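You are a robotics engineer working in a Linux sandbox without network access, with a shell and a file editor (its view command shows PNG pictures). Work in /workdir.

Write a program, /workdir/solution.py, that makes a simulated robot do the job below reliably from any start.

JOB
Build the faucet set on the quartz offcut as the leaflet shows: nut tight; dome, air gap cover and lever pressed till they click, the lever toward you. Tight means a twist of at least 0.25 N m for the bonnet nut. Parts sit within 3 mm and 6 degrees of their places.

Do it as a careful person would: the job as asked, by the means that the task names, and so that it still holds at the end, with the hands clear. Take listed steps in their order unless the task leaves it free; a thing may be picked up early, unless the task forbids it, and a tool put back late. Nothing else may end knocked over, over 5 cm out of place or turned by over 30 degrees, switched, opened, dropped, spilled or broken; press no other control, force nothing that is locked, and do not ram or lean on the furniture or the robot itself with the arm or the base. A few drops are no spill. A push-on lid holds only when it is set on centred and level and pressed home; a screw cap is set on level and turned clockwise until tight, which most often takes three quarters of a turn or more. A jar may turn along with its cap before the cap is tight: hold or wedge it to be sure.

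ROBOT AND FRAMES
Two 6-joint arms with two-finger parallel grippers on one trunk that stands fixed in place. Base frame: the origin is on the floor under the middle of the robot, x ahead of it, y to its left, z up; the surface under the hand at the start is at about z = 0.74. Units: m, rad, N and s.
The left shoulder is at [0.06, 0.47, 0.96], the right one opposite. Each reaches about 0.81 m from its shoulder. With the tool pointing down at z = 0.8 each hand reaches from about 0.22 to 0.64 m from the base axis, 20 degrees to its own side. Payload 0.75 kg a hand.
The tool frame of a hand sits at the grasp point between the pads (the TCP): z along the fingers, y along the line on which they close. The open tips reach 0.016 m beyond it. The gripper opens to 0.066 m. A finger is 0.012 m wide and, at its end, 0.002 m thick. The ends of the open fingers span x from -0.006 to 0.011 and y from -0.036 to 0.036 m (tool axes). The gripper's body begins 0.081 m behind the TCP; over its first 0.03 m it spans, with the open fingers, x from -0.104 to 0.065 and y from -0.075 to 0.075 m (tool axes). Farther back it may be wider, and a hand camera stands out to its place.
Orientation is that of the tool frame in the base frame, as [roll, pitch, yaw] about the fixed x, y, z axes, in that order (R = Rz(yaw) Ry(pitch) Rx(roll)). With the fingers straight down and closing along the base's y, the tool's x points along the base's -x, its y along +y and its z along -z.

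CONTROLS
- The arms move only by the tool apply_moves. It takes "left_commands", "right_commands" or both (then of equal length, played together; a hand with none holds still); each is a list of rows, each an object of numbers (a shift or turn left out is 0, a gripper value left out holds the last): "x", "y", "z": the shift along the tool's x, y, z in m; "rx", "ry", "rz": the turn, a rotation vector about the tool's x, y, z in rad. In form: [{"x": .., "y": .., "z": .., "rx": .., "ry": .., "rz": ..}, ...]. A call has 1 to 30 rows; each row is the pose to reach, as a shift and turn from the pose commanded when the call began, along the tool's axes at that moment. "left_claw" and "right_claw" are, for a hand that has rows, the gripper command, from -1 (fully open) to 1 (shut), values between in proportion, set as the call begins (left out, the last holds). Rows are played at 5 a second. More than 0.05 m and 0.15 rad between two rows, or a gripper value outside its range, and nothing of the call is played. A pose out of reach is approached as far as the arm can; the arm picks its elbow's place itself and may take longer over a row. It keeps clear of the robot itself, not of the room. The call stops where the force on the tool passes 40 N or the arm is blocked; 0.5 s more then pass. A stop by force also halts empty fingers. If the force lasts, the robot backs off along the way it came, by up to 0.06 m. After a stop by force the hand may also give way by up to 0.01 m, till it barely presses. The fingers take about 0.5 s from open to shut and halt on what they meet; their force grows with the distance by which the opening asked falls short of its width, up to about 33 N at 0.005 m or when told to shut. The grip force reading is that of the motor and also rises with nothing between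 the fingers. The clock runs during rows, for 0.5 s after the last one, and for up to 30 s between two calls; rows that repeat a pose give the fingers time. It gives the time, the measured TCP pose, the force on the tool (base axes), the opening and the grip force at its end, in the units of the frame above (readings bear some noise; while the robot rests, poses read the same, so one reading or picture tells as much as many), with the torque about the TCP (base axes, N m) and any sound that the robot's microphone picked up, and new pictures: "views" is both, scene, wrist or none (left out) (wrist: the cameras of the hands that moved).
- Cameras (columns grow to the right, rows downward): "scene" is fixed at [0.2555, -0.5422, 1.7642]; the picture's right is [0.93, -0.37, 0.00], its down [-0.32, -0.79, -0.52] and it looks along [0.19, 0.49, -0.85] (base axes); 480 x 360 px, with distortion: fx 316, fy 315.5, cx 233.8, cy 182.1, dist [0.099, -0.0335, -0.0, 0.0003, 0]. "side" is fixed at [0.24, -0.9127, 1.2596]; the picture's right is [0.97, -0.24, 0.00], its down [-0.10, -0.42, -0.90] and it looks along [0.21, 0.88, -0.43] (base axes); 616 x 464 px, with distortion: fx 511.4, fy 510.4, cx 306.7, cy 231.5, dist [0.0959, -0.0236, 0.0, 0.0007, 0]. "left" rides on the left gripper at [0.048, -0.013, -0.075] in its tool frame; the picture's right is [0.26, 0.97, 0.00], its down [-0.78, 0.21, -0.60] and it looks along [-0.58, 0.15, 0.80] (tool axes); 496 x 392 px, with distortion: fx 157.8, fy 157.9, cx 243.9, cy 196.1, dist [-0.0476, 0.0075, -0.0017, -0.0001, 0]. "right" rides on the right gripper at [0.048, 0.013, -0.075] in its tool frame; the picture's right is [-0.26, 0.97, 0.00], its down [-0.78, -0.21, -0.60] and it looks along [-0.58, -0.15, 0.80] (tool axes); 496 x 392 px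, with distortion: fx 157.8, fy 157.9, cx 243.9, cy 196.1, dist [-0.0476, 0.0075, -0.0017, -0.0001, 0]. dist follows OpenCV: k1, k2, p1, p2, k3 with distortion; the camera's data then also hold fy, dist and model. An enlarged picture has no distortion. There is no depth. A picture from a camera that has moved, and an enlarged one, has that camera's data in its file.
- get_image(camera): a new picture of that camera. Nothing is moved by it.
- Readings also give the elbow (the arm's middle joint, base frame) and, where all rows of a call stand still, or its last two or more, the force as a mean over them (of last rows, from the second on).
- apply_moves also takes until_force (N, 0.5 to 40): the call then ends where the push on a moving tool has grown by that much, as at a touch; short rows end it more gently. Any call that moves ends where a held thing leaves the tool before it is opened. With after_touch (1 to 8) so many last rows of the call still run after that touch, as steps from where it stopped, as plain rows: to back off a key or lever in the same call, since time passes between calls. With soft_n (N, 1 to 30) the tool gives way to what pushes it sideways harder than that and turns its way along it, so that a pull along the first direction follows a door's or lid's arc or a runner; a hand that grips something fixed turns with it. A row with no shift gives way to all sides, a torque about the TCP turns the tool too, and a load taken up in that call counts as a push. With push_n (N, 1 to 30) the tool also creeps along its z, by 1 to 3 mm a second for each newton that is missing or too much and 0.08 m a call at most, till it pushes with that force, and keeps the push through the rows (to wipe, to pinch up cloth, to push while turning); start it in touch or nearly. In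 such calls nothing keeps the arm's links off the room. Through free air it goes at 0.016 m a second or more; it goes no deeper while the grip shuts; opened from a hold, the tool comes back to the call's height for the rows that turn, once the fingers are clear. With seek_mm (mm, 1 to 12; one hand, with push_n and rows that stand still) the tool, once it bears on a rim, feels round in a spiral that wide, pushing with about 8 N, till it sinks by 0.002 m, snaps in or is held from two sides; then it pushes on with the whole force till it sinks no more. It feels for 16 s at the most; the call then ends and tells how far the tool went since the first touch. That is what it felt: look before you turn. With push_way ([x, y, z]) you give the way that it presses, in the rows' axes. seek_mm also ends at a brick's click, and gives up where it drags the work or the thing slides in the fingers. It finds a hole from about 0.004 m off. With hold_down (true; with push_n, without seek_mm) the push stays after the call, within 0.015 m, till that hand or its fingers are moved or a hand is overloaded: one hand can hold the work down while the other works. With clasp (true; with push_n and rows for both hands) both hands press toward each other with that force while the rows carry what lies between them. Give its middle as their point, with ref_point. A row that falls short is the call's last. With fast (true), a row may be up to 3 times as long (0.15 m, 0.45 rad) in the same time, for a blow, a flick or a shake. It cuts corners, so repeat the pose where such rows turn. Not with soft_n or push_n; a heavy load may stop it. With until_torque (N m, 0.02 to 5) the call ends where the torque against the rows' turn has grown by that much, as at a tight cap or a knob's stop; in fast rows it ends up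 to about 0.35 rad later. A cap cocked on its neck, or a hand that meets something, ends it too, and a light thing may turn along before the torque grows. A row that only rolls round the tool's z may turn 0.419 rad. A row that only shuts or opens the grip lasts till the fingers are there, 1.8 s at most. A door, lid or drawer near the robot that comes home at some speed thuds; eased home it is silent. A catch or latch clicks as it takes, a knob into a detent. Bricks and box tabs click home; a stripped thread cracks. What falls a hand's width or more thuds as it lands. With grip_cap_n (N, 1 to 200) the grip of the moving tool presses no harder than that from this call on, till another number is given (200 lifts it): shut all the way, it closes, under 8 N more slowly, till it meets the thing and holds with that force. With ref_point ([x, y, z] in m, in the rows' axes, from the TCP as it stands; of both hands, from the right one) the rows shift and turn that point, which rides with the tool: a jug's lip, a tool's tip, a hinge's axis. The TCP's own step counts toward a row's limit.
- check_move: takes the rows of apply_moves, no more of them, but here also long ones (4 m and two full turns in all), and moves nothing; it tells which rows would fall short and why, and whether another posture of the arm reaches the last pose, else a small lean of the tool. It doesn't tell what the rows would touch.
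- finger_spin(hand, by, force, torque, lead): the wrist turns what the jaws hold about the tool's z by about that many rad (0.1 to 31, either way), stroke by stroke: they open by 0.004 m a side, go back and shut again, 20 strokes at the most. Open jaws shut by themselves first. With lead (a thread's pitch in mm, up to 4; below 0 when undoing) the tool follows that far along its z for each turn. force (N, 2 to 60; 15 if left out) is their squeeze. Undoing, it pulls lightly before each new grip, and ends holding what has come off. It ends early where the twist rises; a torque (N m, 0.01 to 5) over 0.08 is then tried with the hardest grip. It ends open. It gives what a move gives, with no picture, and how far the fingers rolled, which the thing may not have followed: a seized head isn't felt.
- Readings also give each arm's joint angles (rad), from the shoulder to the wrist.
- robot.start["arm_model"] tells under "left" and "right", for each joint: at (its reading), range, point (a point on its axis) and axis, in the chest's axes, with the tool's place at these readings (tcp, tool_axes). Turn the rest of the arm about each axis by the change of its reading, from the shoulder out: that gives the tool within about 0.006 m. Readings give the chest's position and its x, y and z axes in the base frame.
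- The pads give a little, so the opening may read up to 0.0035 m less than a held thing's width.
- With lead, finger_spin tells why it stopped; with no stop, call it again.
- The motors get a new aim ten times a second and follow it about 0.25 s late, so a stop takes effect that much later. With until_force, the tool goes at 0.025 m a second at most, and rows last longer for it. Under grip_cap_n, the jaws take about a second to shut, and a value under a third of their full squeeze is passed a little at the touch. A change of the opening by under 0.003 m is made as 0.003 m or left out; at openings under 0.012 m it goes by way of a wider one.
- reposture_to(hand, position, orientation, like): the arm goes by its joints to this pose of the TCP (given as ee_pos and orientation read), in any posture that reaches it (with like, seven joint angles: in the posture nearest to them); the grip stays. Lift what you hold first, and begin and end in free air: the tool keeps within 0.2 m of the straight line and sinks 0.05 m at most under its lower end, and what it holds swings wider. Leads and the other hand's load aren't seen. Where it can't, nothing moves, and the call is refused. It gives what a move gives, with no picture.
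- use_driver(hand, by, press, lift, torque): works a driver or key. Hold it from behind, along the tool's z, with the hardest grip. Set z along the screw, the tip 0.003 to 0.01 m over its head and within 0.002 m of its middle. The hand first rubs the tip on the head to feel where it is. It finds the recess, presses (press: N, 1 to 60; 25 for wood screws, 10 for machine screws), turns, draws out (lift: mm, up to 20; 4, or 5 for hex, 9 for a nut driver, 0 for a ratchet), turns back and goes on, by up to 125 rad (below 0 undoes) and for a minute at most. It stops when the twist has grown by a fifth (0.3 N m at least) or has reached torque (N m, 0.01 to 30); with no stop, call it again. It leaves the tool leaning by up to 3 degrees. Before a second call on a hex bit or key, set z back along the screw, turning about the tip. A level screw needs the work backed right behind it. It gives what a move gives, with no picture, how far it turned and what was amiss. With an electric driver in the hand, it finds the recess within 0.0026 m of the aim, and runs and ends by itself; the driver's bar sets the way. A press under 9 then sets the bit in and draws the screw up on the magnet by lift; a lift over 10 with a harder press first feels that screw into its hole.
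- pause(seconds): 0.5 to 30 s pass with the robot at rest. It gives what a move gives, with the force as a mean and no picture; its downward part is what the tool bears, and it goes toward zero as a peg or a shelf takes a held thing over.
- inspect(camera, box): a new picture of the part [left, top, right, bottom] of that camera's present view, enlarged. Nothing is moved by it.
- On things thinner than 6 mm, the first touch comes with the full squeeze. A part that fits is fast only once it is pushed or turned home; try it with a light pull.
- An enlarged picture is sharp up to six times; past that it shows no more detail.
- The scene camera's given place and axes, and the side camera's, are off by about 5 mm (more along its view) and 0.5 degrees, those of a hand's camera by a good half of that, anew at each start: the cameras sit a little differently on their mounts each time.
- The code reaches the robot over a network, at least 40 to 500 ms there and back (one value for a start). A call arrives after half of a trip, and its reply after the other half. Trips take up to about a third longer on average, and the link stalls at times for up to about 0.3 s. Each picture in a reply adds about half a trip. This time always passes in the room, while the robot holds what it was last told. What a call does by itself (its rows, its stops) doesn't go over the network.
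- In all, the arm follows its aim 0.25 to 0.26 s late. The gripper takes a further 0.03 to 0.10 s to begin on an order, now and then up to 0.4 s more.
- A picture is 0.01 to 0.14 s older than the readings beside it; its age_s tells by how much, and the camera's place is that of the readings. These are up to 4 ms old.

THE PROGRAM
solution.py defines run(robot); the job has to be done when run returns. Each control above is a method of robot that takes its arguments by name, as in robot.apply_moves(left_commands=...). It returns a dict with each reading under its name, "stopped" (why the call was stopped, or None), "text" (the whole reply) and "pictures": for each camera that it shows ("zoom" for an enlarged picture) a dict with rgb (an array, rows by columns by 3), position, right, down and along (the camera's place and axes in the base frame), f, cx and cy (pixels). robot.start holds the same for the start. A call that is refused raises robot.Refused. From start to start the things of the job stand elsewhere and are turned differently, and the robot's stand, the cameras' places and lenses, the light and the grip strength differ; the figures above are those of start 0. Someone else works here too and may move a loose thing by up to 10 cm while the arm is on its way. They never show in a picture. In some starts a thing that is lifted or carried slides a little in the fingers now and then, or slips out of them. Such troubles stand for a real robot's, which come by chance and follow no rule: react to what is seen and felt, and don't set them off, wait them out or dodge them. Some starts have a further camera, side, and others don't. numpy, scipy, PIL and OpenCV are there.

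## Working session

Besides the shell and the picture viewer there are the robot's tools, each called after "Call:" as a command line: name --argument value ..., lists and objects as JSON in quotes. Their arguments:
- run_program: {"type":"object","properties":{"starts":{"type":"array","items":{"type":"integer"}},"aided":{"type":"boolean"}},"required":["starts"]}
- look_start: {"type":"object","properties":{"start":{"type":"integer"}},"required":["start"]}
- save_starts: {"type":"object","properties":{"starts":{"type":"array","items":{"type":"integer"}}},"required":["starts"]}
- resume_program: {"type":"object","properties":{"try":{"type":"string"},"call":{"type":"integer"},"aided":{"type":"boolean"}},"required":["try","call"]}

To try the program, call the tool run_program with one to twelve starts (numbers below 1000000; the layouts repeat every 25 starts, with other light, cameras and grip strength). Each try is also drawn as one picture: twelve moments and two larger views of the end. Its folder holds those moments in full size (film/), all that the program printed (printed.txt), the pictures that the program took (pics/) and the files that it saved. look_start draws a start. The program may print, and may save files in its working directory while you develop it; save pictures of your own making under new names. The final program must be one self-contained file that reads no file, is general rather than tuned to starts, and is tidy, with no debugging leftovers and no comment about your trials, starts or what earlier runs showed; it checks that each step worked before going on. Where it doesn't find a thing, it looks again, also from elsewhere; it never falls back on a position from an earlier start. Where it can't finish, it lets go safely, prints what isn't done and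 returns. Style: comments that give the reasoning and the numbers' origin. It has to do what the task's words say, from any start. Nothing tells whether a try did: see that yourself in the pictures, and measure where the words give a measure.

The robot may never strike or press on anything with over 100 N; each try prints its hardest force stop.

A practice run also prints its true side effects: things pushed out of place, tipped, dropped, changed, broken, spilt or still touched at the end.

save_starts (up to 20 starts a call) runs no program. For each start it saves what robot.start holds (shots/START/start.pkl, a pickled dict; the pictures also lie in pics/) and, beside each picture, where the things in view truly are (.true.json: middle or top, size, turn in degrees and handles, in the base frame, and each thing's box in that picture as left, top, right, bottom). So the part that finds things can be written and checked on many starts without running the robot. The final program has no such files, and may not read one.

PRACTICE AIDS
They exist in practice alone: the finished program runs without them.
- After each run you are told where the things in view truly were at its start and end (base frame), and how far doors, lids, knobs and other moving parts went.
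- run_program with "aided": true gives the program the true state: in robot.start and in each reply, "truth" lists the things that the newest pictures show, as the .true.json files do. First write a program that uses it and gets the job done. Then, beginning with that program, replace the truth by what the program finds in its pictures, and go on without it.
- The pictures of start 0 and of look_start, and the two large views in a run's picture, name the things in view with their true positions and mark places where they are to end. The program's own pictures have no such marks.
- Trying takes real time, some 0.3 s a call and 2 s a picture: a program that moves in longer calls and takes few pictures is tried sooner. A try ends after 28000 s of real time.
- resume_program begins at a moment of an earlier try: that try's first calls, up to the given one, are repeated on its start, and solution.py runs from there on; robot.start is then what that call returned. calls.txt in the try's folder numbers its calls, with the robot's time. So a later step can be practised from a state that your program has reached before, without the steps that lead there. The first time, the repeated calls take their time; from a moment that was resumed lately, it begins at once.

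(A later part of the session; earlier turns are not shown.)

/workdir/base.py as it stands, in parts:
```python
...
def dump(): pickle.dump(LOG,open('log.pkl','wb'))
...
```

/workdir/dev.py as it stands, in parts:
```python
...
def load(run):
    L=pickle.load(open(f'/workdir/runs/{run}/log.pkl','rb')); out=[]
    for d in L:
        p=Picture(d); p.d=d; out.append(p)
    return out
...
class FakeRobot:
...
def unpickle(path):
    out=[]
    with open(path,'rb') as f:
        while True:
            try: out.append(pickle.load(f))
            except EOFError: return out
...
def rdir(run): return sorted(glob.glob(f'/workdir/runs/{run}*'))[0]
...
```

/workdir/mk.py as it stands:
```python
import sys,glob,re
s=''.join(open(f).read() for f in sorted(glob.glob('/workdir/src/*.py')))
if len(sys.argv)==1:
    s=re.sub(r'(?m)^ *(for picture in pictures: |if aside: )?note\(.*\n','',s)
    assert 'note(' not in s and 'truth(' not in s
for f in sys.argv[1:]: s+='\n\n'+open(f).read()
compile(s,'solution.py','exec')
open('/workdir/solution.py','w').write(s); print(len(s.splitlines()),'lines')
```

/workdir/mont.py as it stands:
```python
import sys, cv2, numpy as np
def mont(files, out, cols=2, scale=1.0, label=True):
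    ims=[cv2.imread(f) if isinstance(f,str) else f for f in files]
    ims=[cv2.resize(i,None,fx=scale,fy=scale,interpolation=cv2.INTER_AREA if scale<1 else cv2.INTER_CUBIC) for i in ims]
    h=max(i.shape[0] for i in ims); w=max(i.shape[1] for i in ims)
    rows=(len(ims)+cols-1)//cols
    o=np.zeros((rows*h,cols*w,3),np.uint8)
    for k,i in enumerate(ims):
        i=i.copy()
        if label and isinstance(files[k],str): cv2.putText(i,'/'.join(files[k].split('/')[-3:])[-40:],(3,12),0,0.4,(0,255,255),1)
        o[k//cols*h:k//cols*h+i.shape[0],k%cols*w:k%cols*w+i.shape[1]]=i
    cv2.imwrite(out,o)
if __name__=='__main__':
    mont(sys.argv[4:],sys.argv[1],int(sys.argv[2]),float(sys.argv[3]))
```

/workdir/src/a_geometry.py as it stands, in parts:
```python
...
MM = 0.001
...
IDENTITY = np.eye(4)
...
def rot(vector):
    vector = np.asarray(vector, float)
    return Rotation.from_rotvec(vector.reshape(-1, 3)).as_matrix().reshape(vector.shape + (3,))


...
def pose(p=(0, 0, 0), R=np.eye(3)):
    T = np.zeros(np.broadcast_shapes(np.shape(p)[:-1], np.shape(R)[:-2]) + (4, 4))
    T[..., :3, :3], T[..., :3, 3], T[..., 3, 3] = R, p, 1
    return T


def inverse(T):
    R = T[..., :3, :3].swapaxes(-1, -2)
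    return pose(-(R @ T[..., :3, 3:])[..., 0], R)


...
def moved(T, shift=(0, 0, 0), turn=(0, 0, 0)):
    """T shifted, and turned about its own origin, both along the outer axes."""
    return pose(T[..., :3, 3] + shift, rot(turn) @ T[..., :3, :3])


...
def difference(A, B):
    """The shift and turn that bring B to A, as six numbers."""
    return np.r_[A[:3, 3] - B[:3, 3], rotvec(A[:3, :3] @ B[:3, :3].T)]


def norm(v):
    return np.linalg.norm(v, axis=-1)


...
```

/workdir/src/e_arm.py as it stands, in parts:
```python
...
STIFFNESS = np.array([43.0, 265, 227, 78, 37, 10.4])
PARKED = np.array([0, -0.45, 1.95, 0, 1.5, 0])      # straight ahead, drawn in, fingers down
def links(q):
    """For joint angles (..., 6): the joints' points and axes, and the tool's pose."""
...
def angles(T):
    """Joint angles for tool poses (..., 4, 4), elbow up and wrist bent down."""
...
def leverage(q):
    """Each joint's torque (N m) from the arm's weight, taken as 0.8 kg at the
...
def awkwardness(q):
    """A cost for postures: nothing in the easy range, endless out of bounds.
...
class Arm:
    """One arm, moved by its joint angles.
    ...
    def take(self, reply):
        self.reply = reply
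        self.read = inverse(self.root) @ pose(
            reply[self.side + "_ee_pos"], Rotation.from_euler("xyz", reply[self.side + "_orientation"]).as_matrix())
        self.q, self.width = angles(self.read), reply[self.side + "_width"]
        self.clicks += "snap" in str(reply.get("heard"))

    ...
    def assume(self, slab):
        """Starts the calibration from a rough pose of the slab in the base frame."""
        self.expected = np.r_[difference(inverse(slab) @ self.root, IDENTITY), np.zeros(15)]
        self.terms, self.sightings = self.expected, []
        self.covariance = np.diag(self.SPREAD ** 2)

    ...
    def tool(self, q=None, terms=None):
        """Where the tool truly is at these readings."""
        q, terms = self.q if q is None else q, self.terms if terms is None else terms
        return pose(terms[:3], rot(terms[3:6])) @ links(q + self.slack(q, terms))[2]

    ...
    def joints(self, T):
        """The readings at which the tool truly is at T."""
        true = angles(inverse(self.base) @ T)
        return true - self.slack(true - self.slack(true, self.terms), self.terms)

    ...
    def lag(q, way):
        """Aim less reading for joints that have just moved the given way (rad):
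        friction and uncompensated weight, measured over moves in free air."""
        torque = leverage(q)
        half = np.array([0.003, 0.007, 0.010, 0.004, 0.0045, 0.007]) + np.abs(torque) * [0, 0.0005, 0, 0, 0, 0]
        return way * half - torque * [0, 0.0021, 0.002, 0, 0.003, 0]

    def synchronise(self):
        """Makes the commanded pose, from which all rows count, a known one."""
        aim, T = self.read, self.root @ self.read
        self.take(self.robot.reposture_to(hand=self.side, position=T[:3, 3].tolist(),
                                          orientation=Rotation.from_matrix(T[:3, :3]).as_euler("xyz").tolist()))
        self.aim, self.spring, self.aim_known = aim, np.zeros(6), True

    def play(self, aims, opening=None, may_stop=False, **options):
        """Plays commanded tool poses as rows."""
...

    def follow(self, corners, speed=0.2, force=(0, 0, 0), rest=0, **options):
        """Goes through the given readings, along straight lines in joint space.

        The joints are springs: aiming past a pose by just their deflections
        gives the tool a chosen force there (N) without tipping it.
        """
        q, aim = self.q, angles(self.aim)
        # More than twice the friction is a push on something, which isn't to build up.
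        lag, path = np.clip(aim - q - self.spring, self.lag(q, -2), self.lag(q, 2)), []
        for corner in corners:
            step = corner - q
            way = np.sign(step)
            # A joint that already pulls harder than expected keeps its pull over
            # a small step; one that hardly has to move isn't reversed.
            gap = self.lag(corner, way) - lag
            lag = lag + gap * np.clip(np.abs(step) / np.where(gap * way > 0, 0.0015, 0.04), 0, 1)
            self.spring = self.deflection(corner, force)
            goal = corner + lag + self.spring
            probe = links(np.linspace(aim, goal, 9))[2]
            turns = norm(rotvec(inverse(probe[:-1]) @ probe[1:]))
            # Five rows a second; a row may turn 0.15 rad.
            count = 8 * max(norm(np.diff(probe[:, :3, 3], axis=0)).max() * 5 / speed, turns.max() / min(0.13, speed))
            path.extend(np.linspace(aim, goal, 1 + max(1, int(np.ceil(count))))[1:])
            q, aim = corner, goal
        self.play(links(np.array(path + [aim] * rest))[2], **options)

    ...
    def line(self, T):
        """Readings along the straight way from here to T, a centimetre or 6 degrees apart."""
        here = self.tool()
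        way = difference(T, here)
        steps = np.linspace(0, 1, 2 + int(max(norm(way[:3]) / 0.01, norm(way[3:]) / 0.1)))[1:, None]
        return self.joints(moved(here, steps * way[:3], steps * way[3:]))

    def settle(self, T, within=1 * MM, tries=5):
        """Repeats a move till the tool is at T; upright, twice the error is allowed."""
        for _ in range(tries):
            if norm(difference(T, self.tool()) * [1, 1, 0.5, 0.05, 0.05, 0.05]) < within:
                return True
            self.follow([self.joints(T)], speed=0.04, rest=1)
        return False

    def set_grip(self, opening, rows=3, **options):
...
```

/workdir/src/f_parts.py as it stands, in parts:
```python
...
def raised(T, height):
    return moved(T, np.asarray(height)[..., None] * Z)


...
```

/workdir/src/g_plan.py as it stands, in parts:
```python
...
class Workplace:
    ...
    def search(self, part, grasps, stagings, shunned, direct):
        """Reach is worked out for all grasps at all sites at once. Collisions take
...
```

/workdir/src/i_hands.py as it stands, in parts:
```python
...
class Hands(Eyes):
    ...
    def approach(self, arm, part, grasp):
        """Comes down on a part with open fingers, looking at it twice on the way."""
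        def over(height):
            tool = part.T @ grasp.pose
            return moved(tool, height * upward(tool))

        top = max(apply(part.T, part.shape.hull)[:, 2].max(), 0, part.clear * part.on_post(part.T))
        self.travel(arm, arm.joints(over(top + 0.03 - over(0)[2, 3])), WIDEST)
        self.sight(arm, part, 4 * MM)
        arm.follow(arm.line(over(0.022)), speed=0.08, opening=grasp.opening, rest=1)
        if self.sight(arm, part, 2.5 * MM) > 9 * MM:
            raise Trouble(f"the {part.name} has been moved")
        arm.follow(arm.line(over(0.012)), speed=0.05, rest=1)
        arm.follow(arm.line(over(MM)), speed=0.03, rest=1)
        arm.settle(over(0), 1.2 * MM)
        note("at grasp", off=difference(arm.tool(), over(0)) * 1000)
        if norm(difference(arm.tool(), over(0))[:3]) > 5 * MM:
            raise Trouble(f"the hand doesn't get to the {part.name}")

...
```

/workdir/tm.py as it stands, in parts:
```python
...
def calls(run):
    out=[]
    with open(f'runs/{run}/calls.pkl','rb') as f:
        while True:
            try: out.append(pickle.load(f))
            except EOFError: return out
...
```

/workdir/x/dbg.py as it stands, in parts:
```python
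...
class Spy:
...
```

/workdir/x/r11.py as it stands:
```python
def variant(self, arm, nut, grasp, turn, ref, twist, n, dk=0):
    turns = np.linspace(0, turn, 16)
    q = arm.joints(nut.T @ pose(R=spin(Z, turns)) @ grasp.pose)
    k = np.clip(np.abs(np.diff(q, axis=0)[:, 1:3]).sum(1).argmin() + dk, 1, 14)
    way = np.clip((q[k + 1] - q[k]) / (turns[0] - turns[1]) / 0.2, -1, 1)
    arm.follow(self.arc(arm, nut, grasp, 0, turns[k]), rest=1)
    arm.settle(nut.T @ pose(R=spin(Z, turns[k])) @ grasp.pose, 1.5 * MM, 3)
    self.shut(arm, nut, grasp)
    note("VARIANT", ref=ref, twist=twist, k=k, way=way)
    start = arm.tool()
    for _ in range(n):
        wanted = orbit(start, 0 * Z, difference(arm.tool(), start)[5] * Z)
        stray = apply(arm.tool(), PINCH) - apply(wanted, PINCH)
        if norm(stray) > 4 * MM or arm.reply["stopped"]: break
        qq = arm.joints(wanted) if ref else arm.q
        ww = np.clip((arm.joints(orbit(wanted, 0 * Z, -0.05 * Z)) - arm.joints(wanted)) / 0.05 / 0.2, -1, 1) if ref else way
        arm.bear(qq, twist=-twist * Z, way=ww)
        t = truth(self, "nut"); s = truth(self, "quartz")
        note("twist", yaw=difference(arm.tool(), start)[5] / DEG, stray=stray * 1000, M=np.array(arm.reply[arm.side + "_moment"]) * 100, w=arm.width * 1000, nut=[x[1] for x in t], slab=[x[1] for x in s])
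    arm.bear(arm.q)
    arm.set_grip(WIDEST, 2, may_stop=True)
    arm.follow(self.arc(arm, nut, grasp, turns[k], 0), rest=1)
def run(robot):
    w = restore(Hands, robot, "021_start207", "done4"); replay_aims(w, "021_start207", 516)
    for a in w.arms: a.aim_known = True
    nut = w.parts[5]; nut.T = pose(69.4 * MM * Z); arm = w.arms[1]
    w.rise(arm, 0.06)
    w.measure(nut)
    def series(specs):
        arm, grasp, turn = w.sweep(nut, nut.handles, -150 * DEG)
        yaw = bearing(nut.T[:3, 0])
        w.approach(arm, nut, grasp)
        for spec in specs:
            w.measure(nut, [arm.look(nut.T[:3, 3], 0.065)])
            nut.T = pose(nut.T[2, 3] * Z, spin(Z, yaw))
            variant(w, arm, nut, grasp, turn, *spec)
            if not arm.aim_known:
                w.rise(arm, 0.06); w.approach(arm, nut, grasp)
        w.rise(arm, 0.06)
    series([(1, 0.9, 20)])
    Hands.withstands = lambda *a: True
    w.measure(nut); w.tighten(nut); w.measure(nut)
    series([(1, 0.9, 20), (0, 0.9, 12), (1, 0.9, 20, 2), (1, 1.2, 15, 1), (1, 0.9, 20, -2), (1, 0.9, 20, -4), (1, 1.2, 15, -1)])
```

```bash
cd /workdir && cat > aq.py <<'EOF'
from dev import *
# usage: aq.py RUN from to: aims and readings in joint space (mrad)
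run=rdir(sys.argv[1]); C=unpickle(run+'/calls.pkl'); lo,hi=int(sys.argv[2]),int(sys.argv[3])
r0=FakeRobot(0); r0.start=pickle.load(open(run+'/start.pkl','rb')); arms=[Arm(r0,s) for s in ('left','right')]
for n,name,kw,r,t in C:
    for a in arms:
        if name=='reposture_to' and kw['hand']==a.side: a.aim=inverse(a.root)@pose(kw['position'],Rotation.from_euler('xyz',kw['orientation']).as_matrix())
        if name=='apply_moves' and a.side+'_commands' in kw:
            row=list(kw[a.side+'_commands'][-1].values()); a.aim=a.aim@pose(row[:3],rot(row[3:])); q0=a.q; a.take(r)
            if r['stopped']: a.aim=a.read
            if lo<=n<=hi: print(n,len(kw[a.side+'_commands']),'aim',(angles(a.aim)*1000).round(),'q',(a.q*1000).round(),'dq',((a.q-q0)*1000).round(),'lag',((angles(a.aim)-a.q-a.lag(a.q,0))*1000).round())
EOF
python aq.py 021_start207 415 424;python aq.py 021_start207 205 214
```

```text
415 5 aim [  483.   838.   820.   754.  1084. -1251.] q [  479.   882.   814.   743.  1093. -1237.] dq [   3.  -20.  169.   39. -132.  -79.] lag [  3. -20.  15.  12.  -9. -14.]
417 3 aim [  470.   911.   741.   762.  1141. -1268.] q [  476.   922.   758.   750.  1137. -1261.] dq [ -3.  40. -56.   7.  44. -23.] lag [-6. 13. -7. 12.  4. -7.]
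418 5 aim [  468.   918.   784.   771.  1110. -1288.] q [  473.   931.   791.   761.  1110. -1285.] dq [ -3.   9.  33.  11. -28. -25.] lag [-5. 12.  3. 10.  1. -2.]
419 3 aim [  471.   909.   765.   773.  1117. -1276.] q [  473.   933.   767.   760.  1123. -1267.] dq [ -0.   2. -24.  -1.  13.  18.] lag [-2.  1.  9. 13. -5. -9.]
420 2 aim [  474.   894.   785.   773.  1108. -1291.] q [  473.   931.   772.   762.  1119. -1278.] dq [ -0.  -1.   6.   2.  -4. -11.] lag [  1. -14.  23.  11. -10. -12.]
421 2 aim [  476.   893.   792.   773.  1104. -1294.] q [  473.   930.   792.   762.  1107. -1285.] dq [  0.  -1.  20.   0. -11.  -7.] lag [  3. -14.  10.  11.  -3.  -9.]
422 3 aim [  476.   895.   765.   773.  1117. -1276.] q [  473.   928.   770.   762.  1123. -1270.] dq [  1.  -2. -21.  -0.  16.  15.] lag [  3. -10.   5.  11.  -6.  -6.]
423 4 aim [  476.   919.   785.   773.  1107. -1290.] q [  474.   932.   803.   766.  1099. -1288.] dq [  1.   4.  33.   4. -24. -18.] lag [ 3. 11. -8.  7.  9. -2.]
424 2 aim [  476.   919.   785.   773.  1107. -1290.] q [  474.   932.   805.   766.  1098. -1289.] dq [ 0. -1.  2.  0. -1. -1.] lag [  2.  11. -10.   7.  10.  -1.]
205 6 aim [-321. 1023.  805. -214.  738. -203.] q [-317. 1030.  832. -204.  742. -215.] dq [ -4.  73.  -5. -45. -80.  30.] lag [ -4.  18. -17. -10.  -3.  12.]
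207 3 aim [-332. 1037.  809. -180.  724. -236.] q [-324. 1044.  832. -183.  723. -231.] dq [ -7.  14.  -0.  21. -18. -16.] lag [ -7.  18. -14.   3.   2.  -4.]
208 3 aim [-338. 1060.  797. -179.  710. -237.] q [-332. 1071.  820. -176.  707. -237.] dq [ -8.  27. -12.   8. -16.  -5.] lag [ -6.  14. -13.  -4.   4.  -1.]
209 2 aim [-339. 1061.  795. -187.  717. -225.] q [-332. 1076.  810. -179.  715. -235.] dq [ 0.  5. -9. -3.  8.  1.] lag [-7.  9. -5. -8.  3. 10.]
210 3 aim [-339. 1034.  818. -190.  709. -222.] q [-334. 1071.  834. -187.  705. -230.] dq [ -2.  -5.  24.  -8. -11.   5.] lag [ -5. -13.  -6.  -3.   5.   7.]
211 3 aim [-332. 1035.  798. -179.  718. -239.] q [-335. 1070.  829. -178.  713. -236.] dq [-0. -1. -5.  9.  8. -6.] lag [  3. -11. -21.  -1.   6.  -3.]
212 3 aim [-330. 1054.  791. -187.  719. -225.] q [-333. 1070.  813. -190.  720. -222.] dq [  1.   0. -16. -12.   8.  14.] lag [  3.   8. -12.   3.  -0.  -3.]
213 3 aim [-330. 1058.  818. -179.  708. -239.] q [-333. 1069.  835. -181.  705. -233.] dq [ -0.  -1.  22.   9. -15. -11.] lag [ 3. 13. -7.  2.  4. -6.]
214 2 aim [-330. 1058.  818. -179.  708. -239.] q [-333. 1069.  836. -181.  704. -233.] dq [ 0. -0.  1. -0. -1.  0.] lag [ 3. 13. -8.  2.  6. -6.]
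```

```bash
cd /workdir && python - <<'EOF'
import re,glob,numpy as np
for tag in ('at grasp','settled'):
    for f in sorted(glob.glob('runs/021*/notes.txt')):
        v=[np.array(re.search(r'off=\[(.*?)\]',l).group(1).split(),float) for l in open(f) if tag in l]
        print(tag,f[9:17],' '.join(f'{np.linalg.norm(x[:3]):.1f}' for x in v))
EOF
```

```text
at grasp start205 1.0 1.3 0.7 1.3 0.6 1.0 0.9 1.4 0.6 0.6 1.4 1.1 1.3 1.3 1.0 0.6 1.1 2.0 1.2 1.3 1.6 1.1
at grasp start207 1.8 0.7 0.9 1.0 5.0 0.8 0.9 1.0 0.5 0.8 1.3 7.4 1.6 0.9 1.3 1.2
at grasp start214 1.1 0.8 1.2 0.9 0.9 1.1 0.9
at grasp start215 0.9 0.9 0.5 0.8 0.9 0.9 1.1 1.1 1.5 0.6 0.8 0.7 1.1 1.6 0.8 1.2 1.6 4.7 1.0 1.6
at grasp start217 1.0 0.5 0.3 0.8 0.9 2.2 1.0 0.8 1.6 1.0 1.1 1.3 1.2 1.5 1.6 0.7 1.1 1.0 2.1 1.7 0.9 1.0
at grasp start218 0.8 0.9 1.4 1.0 0.5 0.9 1.1 1.0 0.5 0.1 0.4 0.6 1.2 1.2 1.1 0.9 1.3
at grasp start220 0.3 0.8 1.1 1.1 1.2 0.9 1.1 1.6 1.3 1.0 0.7 0.6 1.1 0.9 0.7 1.0 1.0 0.9 3.4 0.2 1.0 0.8
at grasp start221 0.4 1.9 1.4 1.0 0.8 0.4 1.0 13.8 18.9 1.1 1.5
at grasp start222 0.7 1.2 0.7 0.7 1.2 1.0 1.4 1.3 3.8 0.4 1.8 1.4 0.4 1.1 1.5 1.3 1.4 0.6 0.4 1.8 1.1 2.0
at grasp start223 0.9 1.3 2.7
at grasp start224 1.2 0.6 1.3 1.1 1.3 1.2 0.7 1.2 0.8 1.1 1.6 1.5 1.2 0.6 0.8 1.3 0.4 1.8 1.4
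settled start205 0.6 1.9 5.1 4.7 0.5 1.8 1.3 1.0 0.8 0.6
settled start207 5.1 1.4 6.3 3.6 2.3 0.9
settled start214 2.3 2.8 3.1 1.0
settled start215 1.4 1.3 2.6 0.4 2.6 2.4 1.5 4.4 1.0 1.9
settled start217 4.1 1.3 4.9 0.7 3.4 3.2 8.9 0.8 0.9 0.5 1.2 2.5 0.5
settled start218 2.3 1.1 0.8 3.8 1.1 0.8 1.6 0.7 2.2 3.5 0.7
settled start220 1.6 2.3 2.6 0.9 1.7 3.0 0.9 1.4 1.3 0.9
settled start221 2.2 1.0 5.9 1.5
settled start222 1.5 0.5 0.7 0.4 0.4 2.1 9.0 3.6 2.8 4.1 1.7
settled start223 1.2 1.6
settled start224 1.3 0.8 7.3 3.3 1.0 1.2 2.0 2.9 1.7 1.7
```

```bash
cd /workdir && cat > t25.py <<'EOF'
from dev import *
rows=[]
for run in sorted(glob.glob('runs/021*')):
    C=unpickle(run+'/calls.pkl')
    r0=FakeRobot(0); r0.start=pickle.load(open(run+'/start.pkl','rb')); arms=[Arm(r0,s) for s in ('left','right')]; ok={'left':False,'right':False}
    for n,name,kw,r,t in C:
        for a in arms:
            if name=='reposture_to' and kw['hand']==a.side:
                a.aim=inverse(a.root)@pose(kw['position'],Rotation.from_euler('xyz',kw['orientation']).as_matrix()); a.take(r); ok[a.side]=True
            if name=='apply_moves' and a.side+'_commands' in kw:
                aim0=angles(a.aim); q0=a.q
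                row=list(kw[a.side+'_commands'][-1].values()); a.aim=a.aim@pose(row[:3],rot(row[3:])); a.take(r)
                if r['stopped']: a.aim=a.read; ok[a.side]=False
                if ok[a.side] and a.width>0.06 and r[a.side+'_ee_pos'][2]>0.76:
                    rows.append(np.r_[int(run[-3:])*2+(a.side=='right'),len(kw[a.side+'_commands']),q0,a.q,aim0,angles(a.aim),a.lag(a.q,0)])
R=np.array(rows); np.save('x/moves.npy',R)
q0,q,a0,a1,g=[R[:,2+6*k:8+6*k] for k in range(5)]
dq=q-q0; lag=a1-q-g; da=a1-a0
small=(np.abs(dq).max(1)<0.06)
print(len(R),small.sum())
for j in (1,2):
  for lo,hi in ((0.6,0.9),(0.9,1.15),(1.15,1.6),(1.6,3)):
    m=small&(np.abs(dq[:,j])>0.004)&(q[:,2]>lo)&(q[:,2]<=hi)
    ids=np.unique(R[m,0]); A=np.c_[np.sign(dq[m,j]),lag[m,3-j]*1000,da[m,j]*1000,da[m,3-j]*1000,R[m,0][:,None]==ids]
    c,*_=np.linalg.lstsq(A,lag[m,j]*1000,rcond=None); res=lag[m,j]*1000-A@c
    A0=A[:,[0]+list(range(4,A.shape[1]))]; c0,*_=np.linalg.lstsq(A0,lag[m,j]*1000,rcond=None)
    print('joint',j,'elbow',lo,hi,'n',m.sum(),'half,otherlag,da,da_other',c[:4].round(2),'rms',res.std().round(1),'| half only',c0[0].round(1),(lag[m,j]*1000-A0@c0).std().round(1),'offsets sd',c0[1:].std().round(1))
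EOF
timeout 500 python t25.py
```

```text
2507 694
joint 1 elbow 0.6 0.9 n 76 half,otherlag,da,da_other [10.63 -0.47  0.13  0.1 ] rms 2.2 | half only 11.0 4.1 offsets sd 2.7
joint 1 elbow 0.9 1.15 n 80 half,otherlag,da,da_other [13.24 -0.36  0.03  0.09] rms 1.6 | half only 14.3 2.6 offsets sd 2.4
joint 1 elbow 1.15 1.6 n 57 half,otherlag,da,da_other [12.37 -0.2   0.1   0.08] rms 1.2 | half only 13.4 1.7 offsets sd 2.4
joint 1 elbow 1.6 3 n 83 half,otherlag,da,da_other [ 9.22 -0.21  0.07  0.09] rms 1.6 | half only 9.4 1.8 offsets sd 2.5
joint 2 elbow 0.6 0.9 n 150 half,otherlag,da,da_other [-3.36 -0.55  0.31  0.22] rms 5.9 | half only 2.6 7.2 offsets sd 7.4
joint 2 elbow 0.9 1.15 n 141 half,otherlag,da,da_other [ 2.95 -0.22  0.16  0.06] rms 4.6 | half only 6.2 5.2 offsets sd 3.8
joint 2 elbow 1.15 1.6 n 72 half,otherlag,da,da_other [ 2.59 -0.11  0.15  0.04] rms 3.0 | half only 5.0 3.4 offsets sd 3.7
joint 2 elbow 1.6 3 n 105 half,otherlag,da,da_other [ 4.65 -0.08  0.1   0.02] rms 2.2 | half only 6.4 2.4 offsets sd 3.0
```

```bash
cd /workdir && cat > t26.py <<'EOF'
from dev import *
from scipy.optimize import least_squares
R=np.load('x/moves.npy')
q0,q,a0,a1,g=[R[:,2+6*k:8+6*k] for k in range(5)]
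dq=q-q0; e=a1-q; da=a1-a0; L=leverage(q)
pts,ax,T=links(q); J=np.cross(ax,T[:,None,:3,3]-pts); JJ=J@J.swapaxes(1,2); AA=ax@ax.swapaxes(1,2)
for lim in (0.06,0.25):
  small=(np.abs(dq).max(1)<lim)
  for j in range(6):
    m=small&(np.abs(dq[:,j])>0.005); ids=np.unique(R[m,0]); D=(R[m,0][:,None]==ids).astype(float); w=np.sign(dq[m,j])
    oth=np.arange(6)!=j
    def fitlin(cols):
        A=np.c_[np.array(cols).T,D]; wt=np.ones(m.sum())
        for _ in range(4):
            c,*_=np.linalg.lstsq(A*wt[:,None],e[m,j]*1000*wt,rcond=None); r=e[m,j]*1000-A@c; wt=1/np.sqrt(1+(r/(2*np.median(np.abs(r))*1.48))**2)
        return c[:len(cols)].round(2),r.std().round(1),c[len(cols):].std().round(1)
    base=[w,w*np.abs(L[m,j]),L[m,j]]
    print(lim,'joint',j,m.sum(),'base',*fitlin(base))
    print('      +JJ',*fitlin(base+[(JJ[m,j][:,oth]*e[m][:,oth]).sum(1)*1000]),'  +JJ,AA,dq',*fitlin(base+[(JJ[m,j][:,oth]*e[m][:,oth]).sum(1)*1000,(AA[m,j][:,oth]*e[m][:,oth]).sum(1)*1000,np.clip(dq[m,j],-.06,.06)*1000]))
EOF
timeout 500 python t26.py
```

```text
0.06 joint 0 23 base [ 5.54 -0.   -0.  ] 1.5 9.0
      +JJ [ 5.39 -0.   -0.   -1.89] 1.3 6.2   +JJ,AA,dq [ 5.51  0.    0.   -3.64  0.15 -0.12] 1.4 4.2
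0.06 joint 1 269 base [18.33 -0.46 -0.98] 3.3 2.2
      +JJ [16.64 -0.28 -1.52 -0.71] 3.0 2.0   +JJ,AA,dq [11.81  0.11 -2.02 -1.7   0.27  0.06] 2.8 2.1
0.06 joint 2 431 base [10.24 -1.2  -1.84] 5.5 2.5
      +JJ [10.96 -1.42 -3.02 -0.66] 5.2 2.3   +JJ,AA,dq [11.39 -1.23 -1.03  2.5  -0.72 -0.06] 4.0 1.7
0.06 joint 3 313 base [ -0.14   3.21 -11.78] 6.0 2.6
      +JJ [ -0.37   2.86 -16.94  -1.23] 5.9 2.6   +JJ,AA,dq [ -0.83   3.66 -17.63  -1.22  -0.69  -0.05] 4.6 1.9
0.06 joint 4 425 base [-0.67  1.06 -4.87] 4.4 1.6
      +JJ [ -1.02   1.95 -11.91  -1.81] 4.3 1.3   +JJ,AA,dq [ -0.7    1.7  -12.07  -2.     0.01  -0.02] 4.3 1.3
0.06 joint 5 379 base [ 3.23  0.   -0.  ] 6.1 2.3
      +JJ [ 3.23 -0.    0.   -0.  ] 6.1 2.3   +JJ,AA,dq [ 3.02  0.    0.   -0.   -0.11  0.02] 5.7 2.2
0.25 joint 0 85 base [ 4.59 -0.    0.  ] 4.5 5.0
      +JJ [ 4.05  0.   -0.   -4.28] 2.8 2.0   +JJ,AA,dq [ 5.28 -0.   -0.   -3.25 -0.22 -0.1 ] 2.3 1.9
0.25 joint 1 510 base [ 2.88  1.07 -2.34] 4.0 1.5
      +JJ [ 3.4   1.06 -2.85 -0.86] 3.7 1.2   +JJ,AA,dq [ 1.47  1.18 -2.99 -1.78  0.27  0.03] 3.5 1.2
0.25 joint 2 662 base [ 8.56 -0.68 -2.42] 6.2 2.4
      +JJ [ 8.35 -0.61 -3.87 -0.52] 6.0 2.2   +JJ,AA,dq [10.16 -1.29 -1.94  2.4  -0.73  0.06] 4.6 1.9
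0.25 joint 3 524 base [  0.48   2.79 -11.75] 6.2 1.6
      +JJ [  0.29   1.99 -16.98  -1.21] 6.1 1.5   +JJ,AA,dq [ -0.74   2.77 -17.36  -1.11  -0.64  -0.01] 4.9 1.2
0.25 joint 4 666 base [-0.05  0.17 -4.37] 4.5 1.5
      +JJ [ -0.15  -1.57 -11.42  -1.59] 4.4 1.5   +JJ,AA,dq [ -0.48  -1.09 -11.22  -1.17  -0.04   0.01] 4.4 1.5
0.25 joint 5 604 base [ 3.7 -0.   0. ] 7.0 1.7
      +JJ [3.7 0.  0.  0. ] 7.0 1.7   +JJ,AA,dq [ 3.06  0.    0.   -0.   -0.13  0.02] 6.4 1.9
```

```bash
cd /workdir && sed -i 's/angles(a.aim),a.lag(a.q,0)\])/angles(a.aim),a.lag(a.q,0),r[a.side+"_ft_force"],r[a.side+"_moment"]])/' t25.py && timeout 500 python t25.py >/dev/null; cat > t27.py <<'EOF'
from dev import *
R=np.load('x/moves.npy')
q0,q,a0,a1,g,W=[R[:,2+6*k:8+6*k] for k in range(6)]
dq=q-q0; e=a1-q; da=a1-a0; L=leverage(q)
pts,ax,T=links(q); J=np.cross(ax,T[:,None,:3,3]-pts)
tau=(J@W[:,:3,None])[...,0]+(ax@W[:,3:,None])[...,0]
et=-tau/STIFFNESS
small=(np.abs(dq).max(1)<0.1)
for j in range(6):
    m=small&(np.abs(dq[:,j])>0.005); w=np.sign(dq[m,j])
    A=np.c_[w,L[m,j],np.ones(m.sum())]
    c=np.linalg.lstsq(A,et[m,j]*1000,rcond=None)[0]; print('joint',j,m.sum(),'torque-lag: way,L,1',c.round(2),'rms',(et[m,j]*1000-A@c).std().round(1),end=' | ')
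    A=np.c_[e[small]*1000,L[small,j],np.ones(small.sum())]; c=np.linalg.lstsq(A,et[small,j]*1000,rcond=None)[0]; print('vs e',c.round(2),(et[small,j]*1000-A@c).std().round(1))
d=(e-g-et)
for lo,hi in ((0.6,0.9),(0.9,1.15),(1.15,1.6),(1.6,3)):
    m=small&(q[:,2]>lo)&(q[:,2]<=hi); x=d[m]*1000; x=x-x.mean(0)
    u,s,vt=np.linalg.svd(x,full_matrices=False); print(lo,hi,m.sum(),'sd',x.std(0).round(1),'sv',(s/np.sqrt(m.sum())).round(1),vt[0].round(2),vt[1].round(2))
EOF
timeout 500 python t27.py
```

```text
joint 0 48 torque-lag: way,L,1 [11.35  0.   -5.92] rms 24.0 | vs e [ 1.72 -0.58  0.62 -0.91 -0.15 -0.3   0.    1.46] 25.3
joint 1 380 torque-lag: way,L,1 [ 5.85 -0.38  0.44] rms 4.5 | vs e [-0.05  0.35  0.46  0.06  0.31 -0.02  0.92  1.29] 3.1
joint 2 537 torque-lag: way,L,1 [ 8.49  0.45 -2.8 ] rms 5.9 | vs e [-0.1  -0.15  0.92  0.09  1.09 -0.03  2.14 -4.8 ] 6.2
joint 3 410 torque-lag: way,L,1 [-1.51 -2.57  0.24] rms 4.1 | vs e [ 0.04  0.01 -0.09  0.25 -0.07  0.19  0.33 -0.83] 3.9
joint 4 537 torque-lag: way,L,1 [-20.77  42.14 -14.28] rms 46.7 | vs e [ -0.54  -2.06   3.43   0.61   5.32  -0.16  20.49 -15.25] 30.2
joint 5 484 torque-lag: way,L,1 [5.56 0.   0.51] rms 5.9 | vs e [ 0.04  0.01 -0.07  0.45 -0.17  0.77  0.   -0.06] 6.9
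0.6 0.9 222 sd [37.  10.  11.4  7.3 61.5  7. ] sv [62.5 37.1  9.7  7.1  6.4  3.1] [-0.02 -0.14 -0.11  0.04 -0.98 -0.02] [ 0.99  0.04 -0.08  0.01 -0.01 -0.04]
0.9 1.15 282 sd [27.5 11.5  8.1  7.  53.9  6.2] sv [57.9 20.9  8.   6.5  5.7  4.5] [ 0.33  0.18  0.06 -0.04  0.92  0.  ] [ 0.94 -0.05 -0.08 -0.04 -0.32  0.03]
1.15 1.6 145 sd [17.4  7.4  5.7  7.5 33.7  7.9] sv [34.4 17.5  8.7  6.4  4.6  4.1] [-0.05  0.18  0.1   0.02  0.98 -0.03] [ 0.99 -0.    0.   -0.11  0.05  0.04]
1.6 3 160 sd [14.8  6.3  4.6  8.8 25.3 12. ] sv [25.9 16.  12.8  4.8  4.4  3.3] [ 0.03  0.2   0.05 -0.03  0.98  0.01] [-0.78 -0.06  0.04  0.36  0.05 -0.5 ]
```

```bash
cd /workdir && python - <<'EOF'
def sub(f,a,b,n=1):
    s=open(f).read(); assert s.count(a)==1,(f,a,s.count(a)); open(f,'w').write(s.replace(a,b))
f='src/e_arm.py'
sub(f,"def follow(self, corners, speed=0.2, force=(0, 0, 0), rest=0, **options):","def follow(self, corners, speed=0.2, force=(0, 0, 0), rest=0, friction=1, **options):")
sub(f,"gap = self.lag(corner, way) - lag","gap = self.lag(corner, friction * way) - lag")
EOF
cat > x/r12.py <<'EOF'
def run(robot):
    robot = Spy(robot); arms = [Arm(robot, "left"), Arm(robot, "right")]
    for a in arms:
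        a.assume(IDENTITY); a.synchronise(); a.follow([PARKED], rest=1)
    arm = arms[1]; rng = np.random.default_rng(1); out = []
    W = np.array([1, 1, 0.5, 0.05, 0.05, 0.05])
    for t in range(24):
        while True:
            q = np.array([rng.uniform(0.2, 0.8), rng.uniform(0.3, 1.0), (0.75, 0.95, 1.3)[t % 3] + rng.uniform(-0.07, 0.07), rng.uniform(-0.8, 0.8), rng.uniform(0.4, 1.2), rng.uniform(-1, 1)])
            T = arm.tool(q)
            if 0.95 < T[2, 3] < 0.99 and T[0, 3] < 0.63 and awkwardness(arm.joints(raised(T, 0.03))) < np.inf: break
        arm.follow([arm.joints(raised(T, 0.02))], rest=1)
        for p in range(5):
            U = moved(T, rng.normal(0, 0.002, 3))
            arm.follow(arm.line(moved(U, np.r_[rng.normal(0, 0.003, 2), 0.012])), speed=0.05, rest=1)
            arm.follow(arm.line(raised(U, MM)), speed=0.03, rest=1)
            errs = [difference(U, arm.tool())]
            for k in range(7):
                if norm(errs[-1] * W) < 0.9 * MM: break
                if p == 4:
                    arm.play(np.array([links(angles(arm.aim) + arm.joints(U) - arm.q)[2]] * 2))
                else:
                    arm.follow([arm.joints(U)], speed=0.04, rest=1, friction=(1, 0.6, 0.3, np.array([1, 0.7, 0.4, 0.5, 0.4, 0.6]))[p])
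                errs.append(difference(U, arm.tool()))
            out.append((t, p, q, np.array(errs)))
            pickle.dump(out, open("settle.pkl", "wb"))
EOF
python mk.py x/dbg.py x/r12.py
```

```text
2297 lines
```

Call:
run_program --starts '[207,222]'

```text
start 207: the program ran to its end; ended at 951 s after 693 calls; force stops 0; side effects: none; picture: runs/023_start207/film.png
truly, at the start (base frame, m): base ring middle [0.5, 0.15, 0.764], turned -90.0 degrees; bearing ring middle [0.5, 0.235, 0.762], turned -90.0 degrees; swivel spout middle [0.712, 0.219, 0.773], turned 87.0 degrees; bearing ring middle [0.5, 0.32, 0.762], turned -90.0 degrees; faucet cartridge middle [0.459, -0.042, 0.788], turned -153.0 degrees; soap pump middle [0.678, -0.464, 0.762], turned -176.0 degrees; bonnet nut middle [0.526, -0.35, 0.764], turned 83.0 degrees; dome cover middle [0.413, -0.379, 0.755], turned 148.0 degrees; faucet lever middle [0.685, -0.267, 0.77], turned 12.0 degrees; air gap cover middle [0.581, -0.494, 0.778], turned -21.0 degrees; quartz offcut middle [0.575, -0.065, 0.817], turned -90.0 degrees; faucet kit board middle [0.585, -0.065, 0.769], turned -90.0 degrees
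truly, at the end (base frame, m): base ring middle [0.5, 0.15, 0.764], turned -90.0 degrees; bearing ring middle [0.5, 0.235, 0.762], turned -90.0 degrees; swivel spout middle [0.712, 0.219, 0.773], turned 87.0 degrees; bearing ring middle [0.5, 0.32, 0.762], turned -90.0 degrees; faucet cartridge middle [0.459, -0.042, 0.788], turned -153.0 degrees; soap pump middle [0.678, -0.464, 0.762], turned -176.0 degrees; bonnet nut middle [0.526, -0.35, 0.764], turned 83.0 degrees; dome cover middle [0.413, -0.379, 0.755], turned 148.0 degrees; faucet lever middle [0.685, -0.267, 0.77], turned 12.0 degrees; air gap cover middle [0.581, -0.494, 0.778], turned -21.0 degrees; quartz offcut middle [0.575, -0.065, 0.817], turned -90.0 degrees; faucet kit board middle [0.585, -0.065, 0.769], turned -90.0 degrees; polishing cloth middle [0.549, 0.475, 0.766], its own corners [[0.607, 0.551, 0.744], [0.565, 0.455, 0.742], [0.454, 0.549, 0.744], [0.65, 0.427, 0.751]], 21% lying open; faucet leaflet middle [0.855, -0.09, 0.873], turned -90.0 degrees

start 222: the program ran to its end; ended at 895 s after 674 calls; force stops 0; side effects: none; picture: runs/023_start222/film.png
truly, at the start (base frame, m): base ring middle [0.45, 0.2, 0.764], turned -90.0 degrees; bearing ring middle [0.45, 0.285, 0.762], turned -90.0 degrees; swivel spout middle [0.626, 0.33, 0.773], turned 68.0 degrees; bearing ring middle [0.45, 0.37, 0.762], turned -90.0 degrees; faucet cartridge middle [0.312, -0.191, 0.759], turned 95.0 degrees; soap pump middle [0.729, -0.389, 0.75], turned 71.0 degrees; bonnet nut middle [0.367, -0.123, 0.762], turned -168.0 degrees; dome cover middle [0.441, -0.371, 0.759], turned 85.0 degrees; faucet lever middle [0.605, -0.23, 0.775], turned -90.0 degrees;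 air gap cover middle [0.609, -0.426, 0.778], turned 115.0 degrees; quartz offcut middle [0.525, -0.015, 0.817], turned -90.0 degrees; faucet kit board middle [0.535, -0.015, 0.769], turned -90.0 degrees
truly, at the end (base frame, m): base ring middle [0.45, 0.2, 0.764], turned -90.0 degrees; bearing ring middle [0.45, 0.285, 0.762], turned -90.0 degrees; swivel spout middle [0.626, 0.33, 0.773], turned 68.0 degrees; bearing ring middle [0.45, 0.37, 0.762], turned -90.0 degrees; faucet cartridge middle [0.312, -0.191, 0.759], turned 95.0 degrees; soap pump middle [0.729, -0.389, 0.75], turned 71.0 degrees; bonnet nut middle [0.367, -0.123, 0.762], turned -168.0 degrees; dome cover middle [0.441, -0.371, 0.759], turned 85.0 degrees; faucet lever middle [0.605, -0.23, 0.775], turned -90.0 degrees; air gap cover middle [0.609, -0.426, 0.778], turned 115.0 degrees; quartz offcut middle [0.525, -0.015, 0.817], turned -90.0 degrees; faucet kit board middle [0.535, -0.015, 0.769], turned -90.0 degrees; faucet leaflet middle [0.805, -0.04, 0.873], turned -90.0 degrees; polishing cloth middle [0.499, 0.525, 0.766], its own corners [[0.557, 0.601, 0.744], [0.515, 0.505, 0.742], [0.404, 0.599, 0.744], [0.6, 0.477, 0.751]], 21% lying open
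```

```bash
cd /workdir && cat > t28.py <<'EOF'
import pickle,glob,sys,numpy as np
np.set_printoptions(precision=1,suppress=True,linewidth=200)
W=np.array([1,1,0.5,0.05,0.05,0.05])
O=[o for f in glob.glob(f'runs/{sys.argv[1]}*/settle.pkl') for o in pickle.load(open(f,'rb'))]
for cls in range(3):
  for p in sorted({o[1] for o in O}):
    E=[np.linalg.norm(o[3]*W,axis=1)*1000 for o in O if o[1]==p and o[0]%3==cls]
    n=max(map(len,E)); P=np.array([np.r_[e,np.full(n-len(e),e[-1])] for e in E])
    print('class',cls,'policy',p,'mean',P.mean(0),'max',P.max(0),'tries',np.mean([len(e)-1 for e in E]).round(1),'unconv',(P[:,-1]>0.9).sum(),'/',len(E))
EOF
python t28.py 023
```

```text
class 0 policy 0 mean [2.2 1.4 1.6 1.4 0.9 1.  0.9 0.9] max [4.9 3.1 3.2 3.9 1.7 1.9 2.9 1.8] tries 3.6 unconv 3 / 16
class 0 policy 1 mean [2.1 1.7 1.4 1.2 1.1 0.8 0.9 0.8] max [3.3 2.7 3.3 2.6 3.9 1.4 2.1 1.6] tries 3.6 unconv 3 / 16
class 0 policy 2 mean [2.1 1.5 1.4 1.6 1.4 0.9 1.  0.9] max [5.  2.6 2.9 3.4 3.  1.3 2.9 2.3] tries 4.5 unconv 4 / 16
class 0 policy 3 mean [1.8 1.3 1.2 1.1 1.  0.9 0.8 0.8] max [3.  2.5 3.5 2.5 2.4 2.2 2.6 2.5] tries 3.1 unconv 3 / 16
class 0 policy 4 mean [2.3 1.7 2.  1.9 1.8 1.7 1.6 1.2] max [3.8 3.6 4.  4.8 3.9 5.  4.8 2.8] tries 5.1 unconv 8 / 16
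class 1 policy 0 mean [1.5 1.5 1.3 1.2 1.1 1.  1.1 0.9] max [3.3 3.  4.  3.6 2.5 2.2 2.7 2.5] tries 3.2 unconv 2 / 16
class 1 policy 1 mean [2.  1.1 1.1 1.  1.2 1.1 1.  0.8] max [4.  3.3 2.9 2.3 2.6 2.7 2.6 1.3] tries 3.6 unconv 4 / 16
class 1 policy 2 mean [1.7 1.4 1.2 1.3 1.1 1.  0.9 0.8] max [3.2 3.3 2.  2.6 2.1 2.2 2.2 2.7] tries 3.9 unconv 2 / 16
class 1 policy 3 mean [1.8 1.1 1.  1.  0.8 0.9 0.8 0.8] max [3.1 2.5 1.7 2.1 1.8 3.2 1.2 1.7] tries 2.4 unconv 1 / 16
class 1 policy 4 mean [2.  1.6 1.5 1.9 1.3 1.5 1.1 1.4] max [3.1 3.6 4.4 3.9 3.3 4.4 3.5 4.6] tries 4.3 unconv 6 / 16
class 2 policy 0 mean [1.8 1.5 1.3 1.2 0.9 1.  0.8 0.7] max [3.  2.9 2.2 3.2 1.7 3.7 2.1 1.8] tries 3.2 unconv 1 / 16
class 2 policy 1 mean [1.7 1.4 1.3 1.2 1.  0.9 0.8 0.8] max [3.7 3.2 2.8 2.8 2.9 3.4 2.2 2.4] tries 3.4 unconv 4 / 16
class 2 policy 2 mean [1.4 1.2 1.2 0.8 0.7 0.7 0.7] max [2.1 2.5 2.6 1.7 1.3 1.  0.9] tries 2.3 unconv 0 / 16
class 2 policy 3 mean [1.6 1.5 1.4 1.1 1.  0.8 0.7] max [2.9 2.6 2.3 2.4 2.2 1.7 0.9] tries 3.1 unconv 0 / 16
class 2 policy 4 mean [1.6 1.  1.  1.1 0.9 0.9 1.  0.9] max [2.9 3.1 2.6 3.3 3.2 2.1 2.8 2.9] tries 2.6 unconv 3 / 16
```

```bash
cd /workdir && python - <<'EOF'
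def sub(f,a,b,n=1):
    s=open(f).read(); assert s.count(a)==1,(f,a,s.count(a)); open(f,'w').write(s.replace(a,b))
f='src/e_arm.py'
sub(f,'''    def settle(self, T, within=1 * MM, tries=5):
        """Repeats a move till the tool is at T; upright, twice the error is allowed."""
        for _ in range(tries):
            if norm(difference(T, self.tool()) * [1, 1, 0.5, 0.05, 0.05, 0.05]) < within:
                return True
            self.follow([self.joints(T)], speed=0.04, rest=1)
        return False
''','''    def settle(self, T, within):
        """Repeats a move till the tool is at T. Upright, twice the error is allowed;
        and as sticking joints scatter by about 1 mm, a little more after each try."""
        for allowed in within * np.linspace(1, 1.7, 8):
            if norm(difference(T, self.tool()) * [1, 1, 0.5, 0.05, 0.05, 0.05]) < allowed:
                return
            # Over so short a way, the joints show only this share of their friction.
            self.follow([self.joints(T)], speed=0.04, rest=1, friction=np.array([1, 0.7, 0.4, 0.5, 0.4, 0.6]))
''')
s=open('src/i_hands.py').read()
import re
s=re.sub(r'(arm\.settle\(.*MM), \d\)',r'\1)',s)
s=s.replace("arm.settle(over(0), 1.2 * MM)","arm.settle(over(0), 1 * MM)")
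open('src/i_hands.py','w').write(s)
EOF
grep -n "settle(" src/*.py; sed -i 's/grasp.pose, 1.5 \* MM, 3)/grasp.pose, 1.5 * MM)/; s/    series(\[(1, 0.9, 20)\])//' x/r11.py; python mk.py x/dbg.py x/r11.py
```

```text
src/e_arm.py:263:    def settle(self, T, within):
src/i_hands.py:29:        arm.settle(over(0), 1 * MM)
src/i_hands.py:88:            arm.settle(at(part.clear + 6 * MM), 2 * MM)
src/i_hands.py:91:        arm.settle(at(part.entry + 5 * MM), 1 * MM)
src/i_hands.py:112:                arm.settle(at(here + 3 * MM), 1 * MM)
src/i_hands.py:170:            arm.settle(nut.T @ grasp.pose, 1.5 * MM)
src/i_hands.py:192:        arm.settle(nut.T @ pose(R=spin(Z, turns[k])) @ grasp.pose, 1.5 * MM)
src/i_hands.py:220:            arm.settle(part.T @ grasp.pose, 1.5 * MM)
2315 lines
```

Call:
resume_program --try "021_start207" --call 516 --aided true

```text
start 207: the program ran to its end; ended at 1409 s after 224 calls; force stops 0; side effects: none; picture: runs/024_start207/film.png
truly, at the start (base frame, m): base ring middle [0.5, 0.15, 0.764], turned -90.0 degrees; bearing ring middle [0.5, 0.235, 0.762], turned -90.0 degrees; swivel spout middle [0.712, 0.219, 0.773], turned 87.0 degrees; bearing ring middle [0.5, 0.32, 0.762], turned -90.0 degrees; faucet cartridge middle [0.459, -0.042, 0.788], turned -153.0 degrees; soap pump middle [0.678, -0.464, 0.762], turned -176.0 degrees; bonnet nut middle [0.526, -0.35, 0.764], turned 83.0 degrees; dome cover middle [0.413, -0.379, 0.755], turned 148.0 degrees; faucet lever middle [0.685, -0.267, 0.77], turned 12.0 degrees; air gap cover middle [0.581, -0.494, 0.778], turned -21.0 degrees; quartz offcut middle [0.575, -0.065, 0.817], turned -90.0 degrees; faucet kit board middle [0.585, -0.065, 0.769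], turned -90.0 degrees
truly, at the end (base frame, m): base ring middle [0.561, -0.078, 0.812], turned 113.0 degrees; bearing ring middle [0.56, -0.078, 0.872], turned -77.0 degrees; swivel spout middle [0.478, -0.066, 0.862], turned -99.0 degrees; bearing ring middle [0.562, -0.078, 0.819], turned -157.0 degrees; faucet cartridge middle [0.56, -0.078, 0.895], turned -96.0 degrees; soap pump middle [0.678, -0.465, 0.762], turned -176.0 degrees; bonnet nut middle [0.561, -0.078, 0.887], turned -39.0 degrees; dome cover middle [0.412, -0.38, 0.755], turned 147.0 degrees; faucet lever middle [0.685, -0.267, 0.77], turned 12.0 degrees; air gap cover middle [0.58, -0.495, 0.778], turned -21.0 degrees; quartz offcut middle [0.561, -0.078, 0.817], turned -96.0 degrees; faucet kit board middle [0.585, -0.066, 0.769], turned -90.0 degrees; faucet leaflet middle [0.855, -0.09, 0.873], turned -90.0 degrees; polishing cloth middle [0.549, 0.475, 0.766], its own corners [[0.607, 0.551, 0.744], [0.565, 0.455, 0.742], [0.454, 0.549, 0.744], [0.65, 0.427, 0.751]], 21% lying open
```

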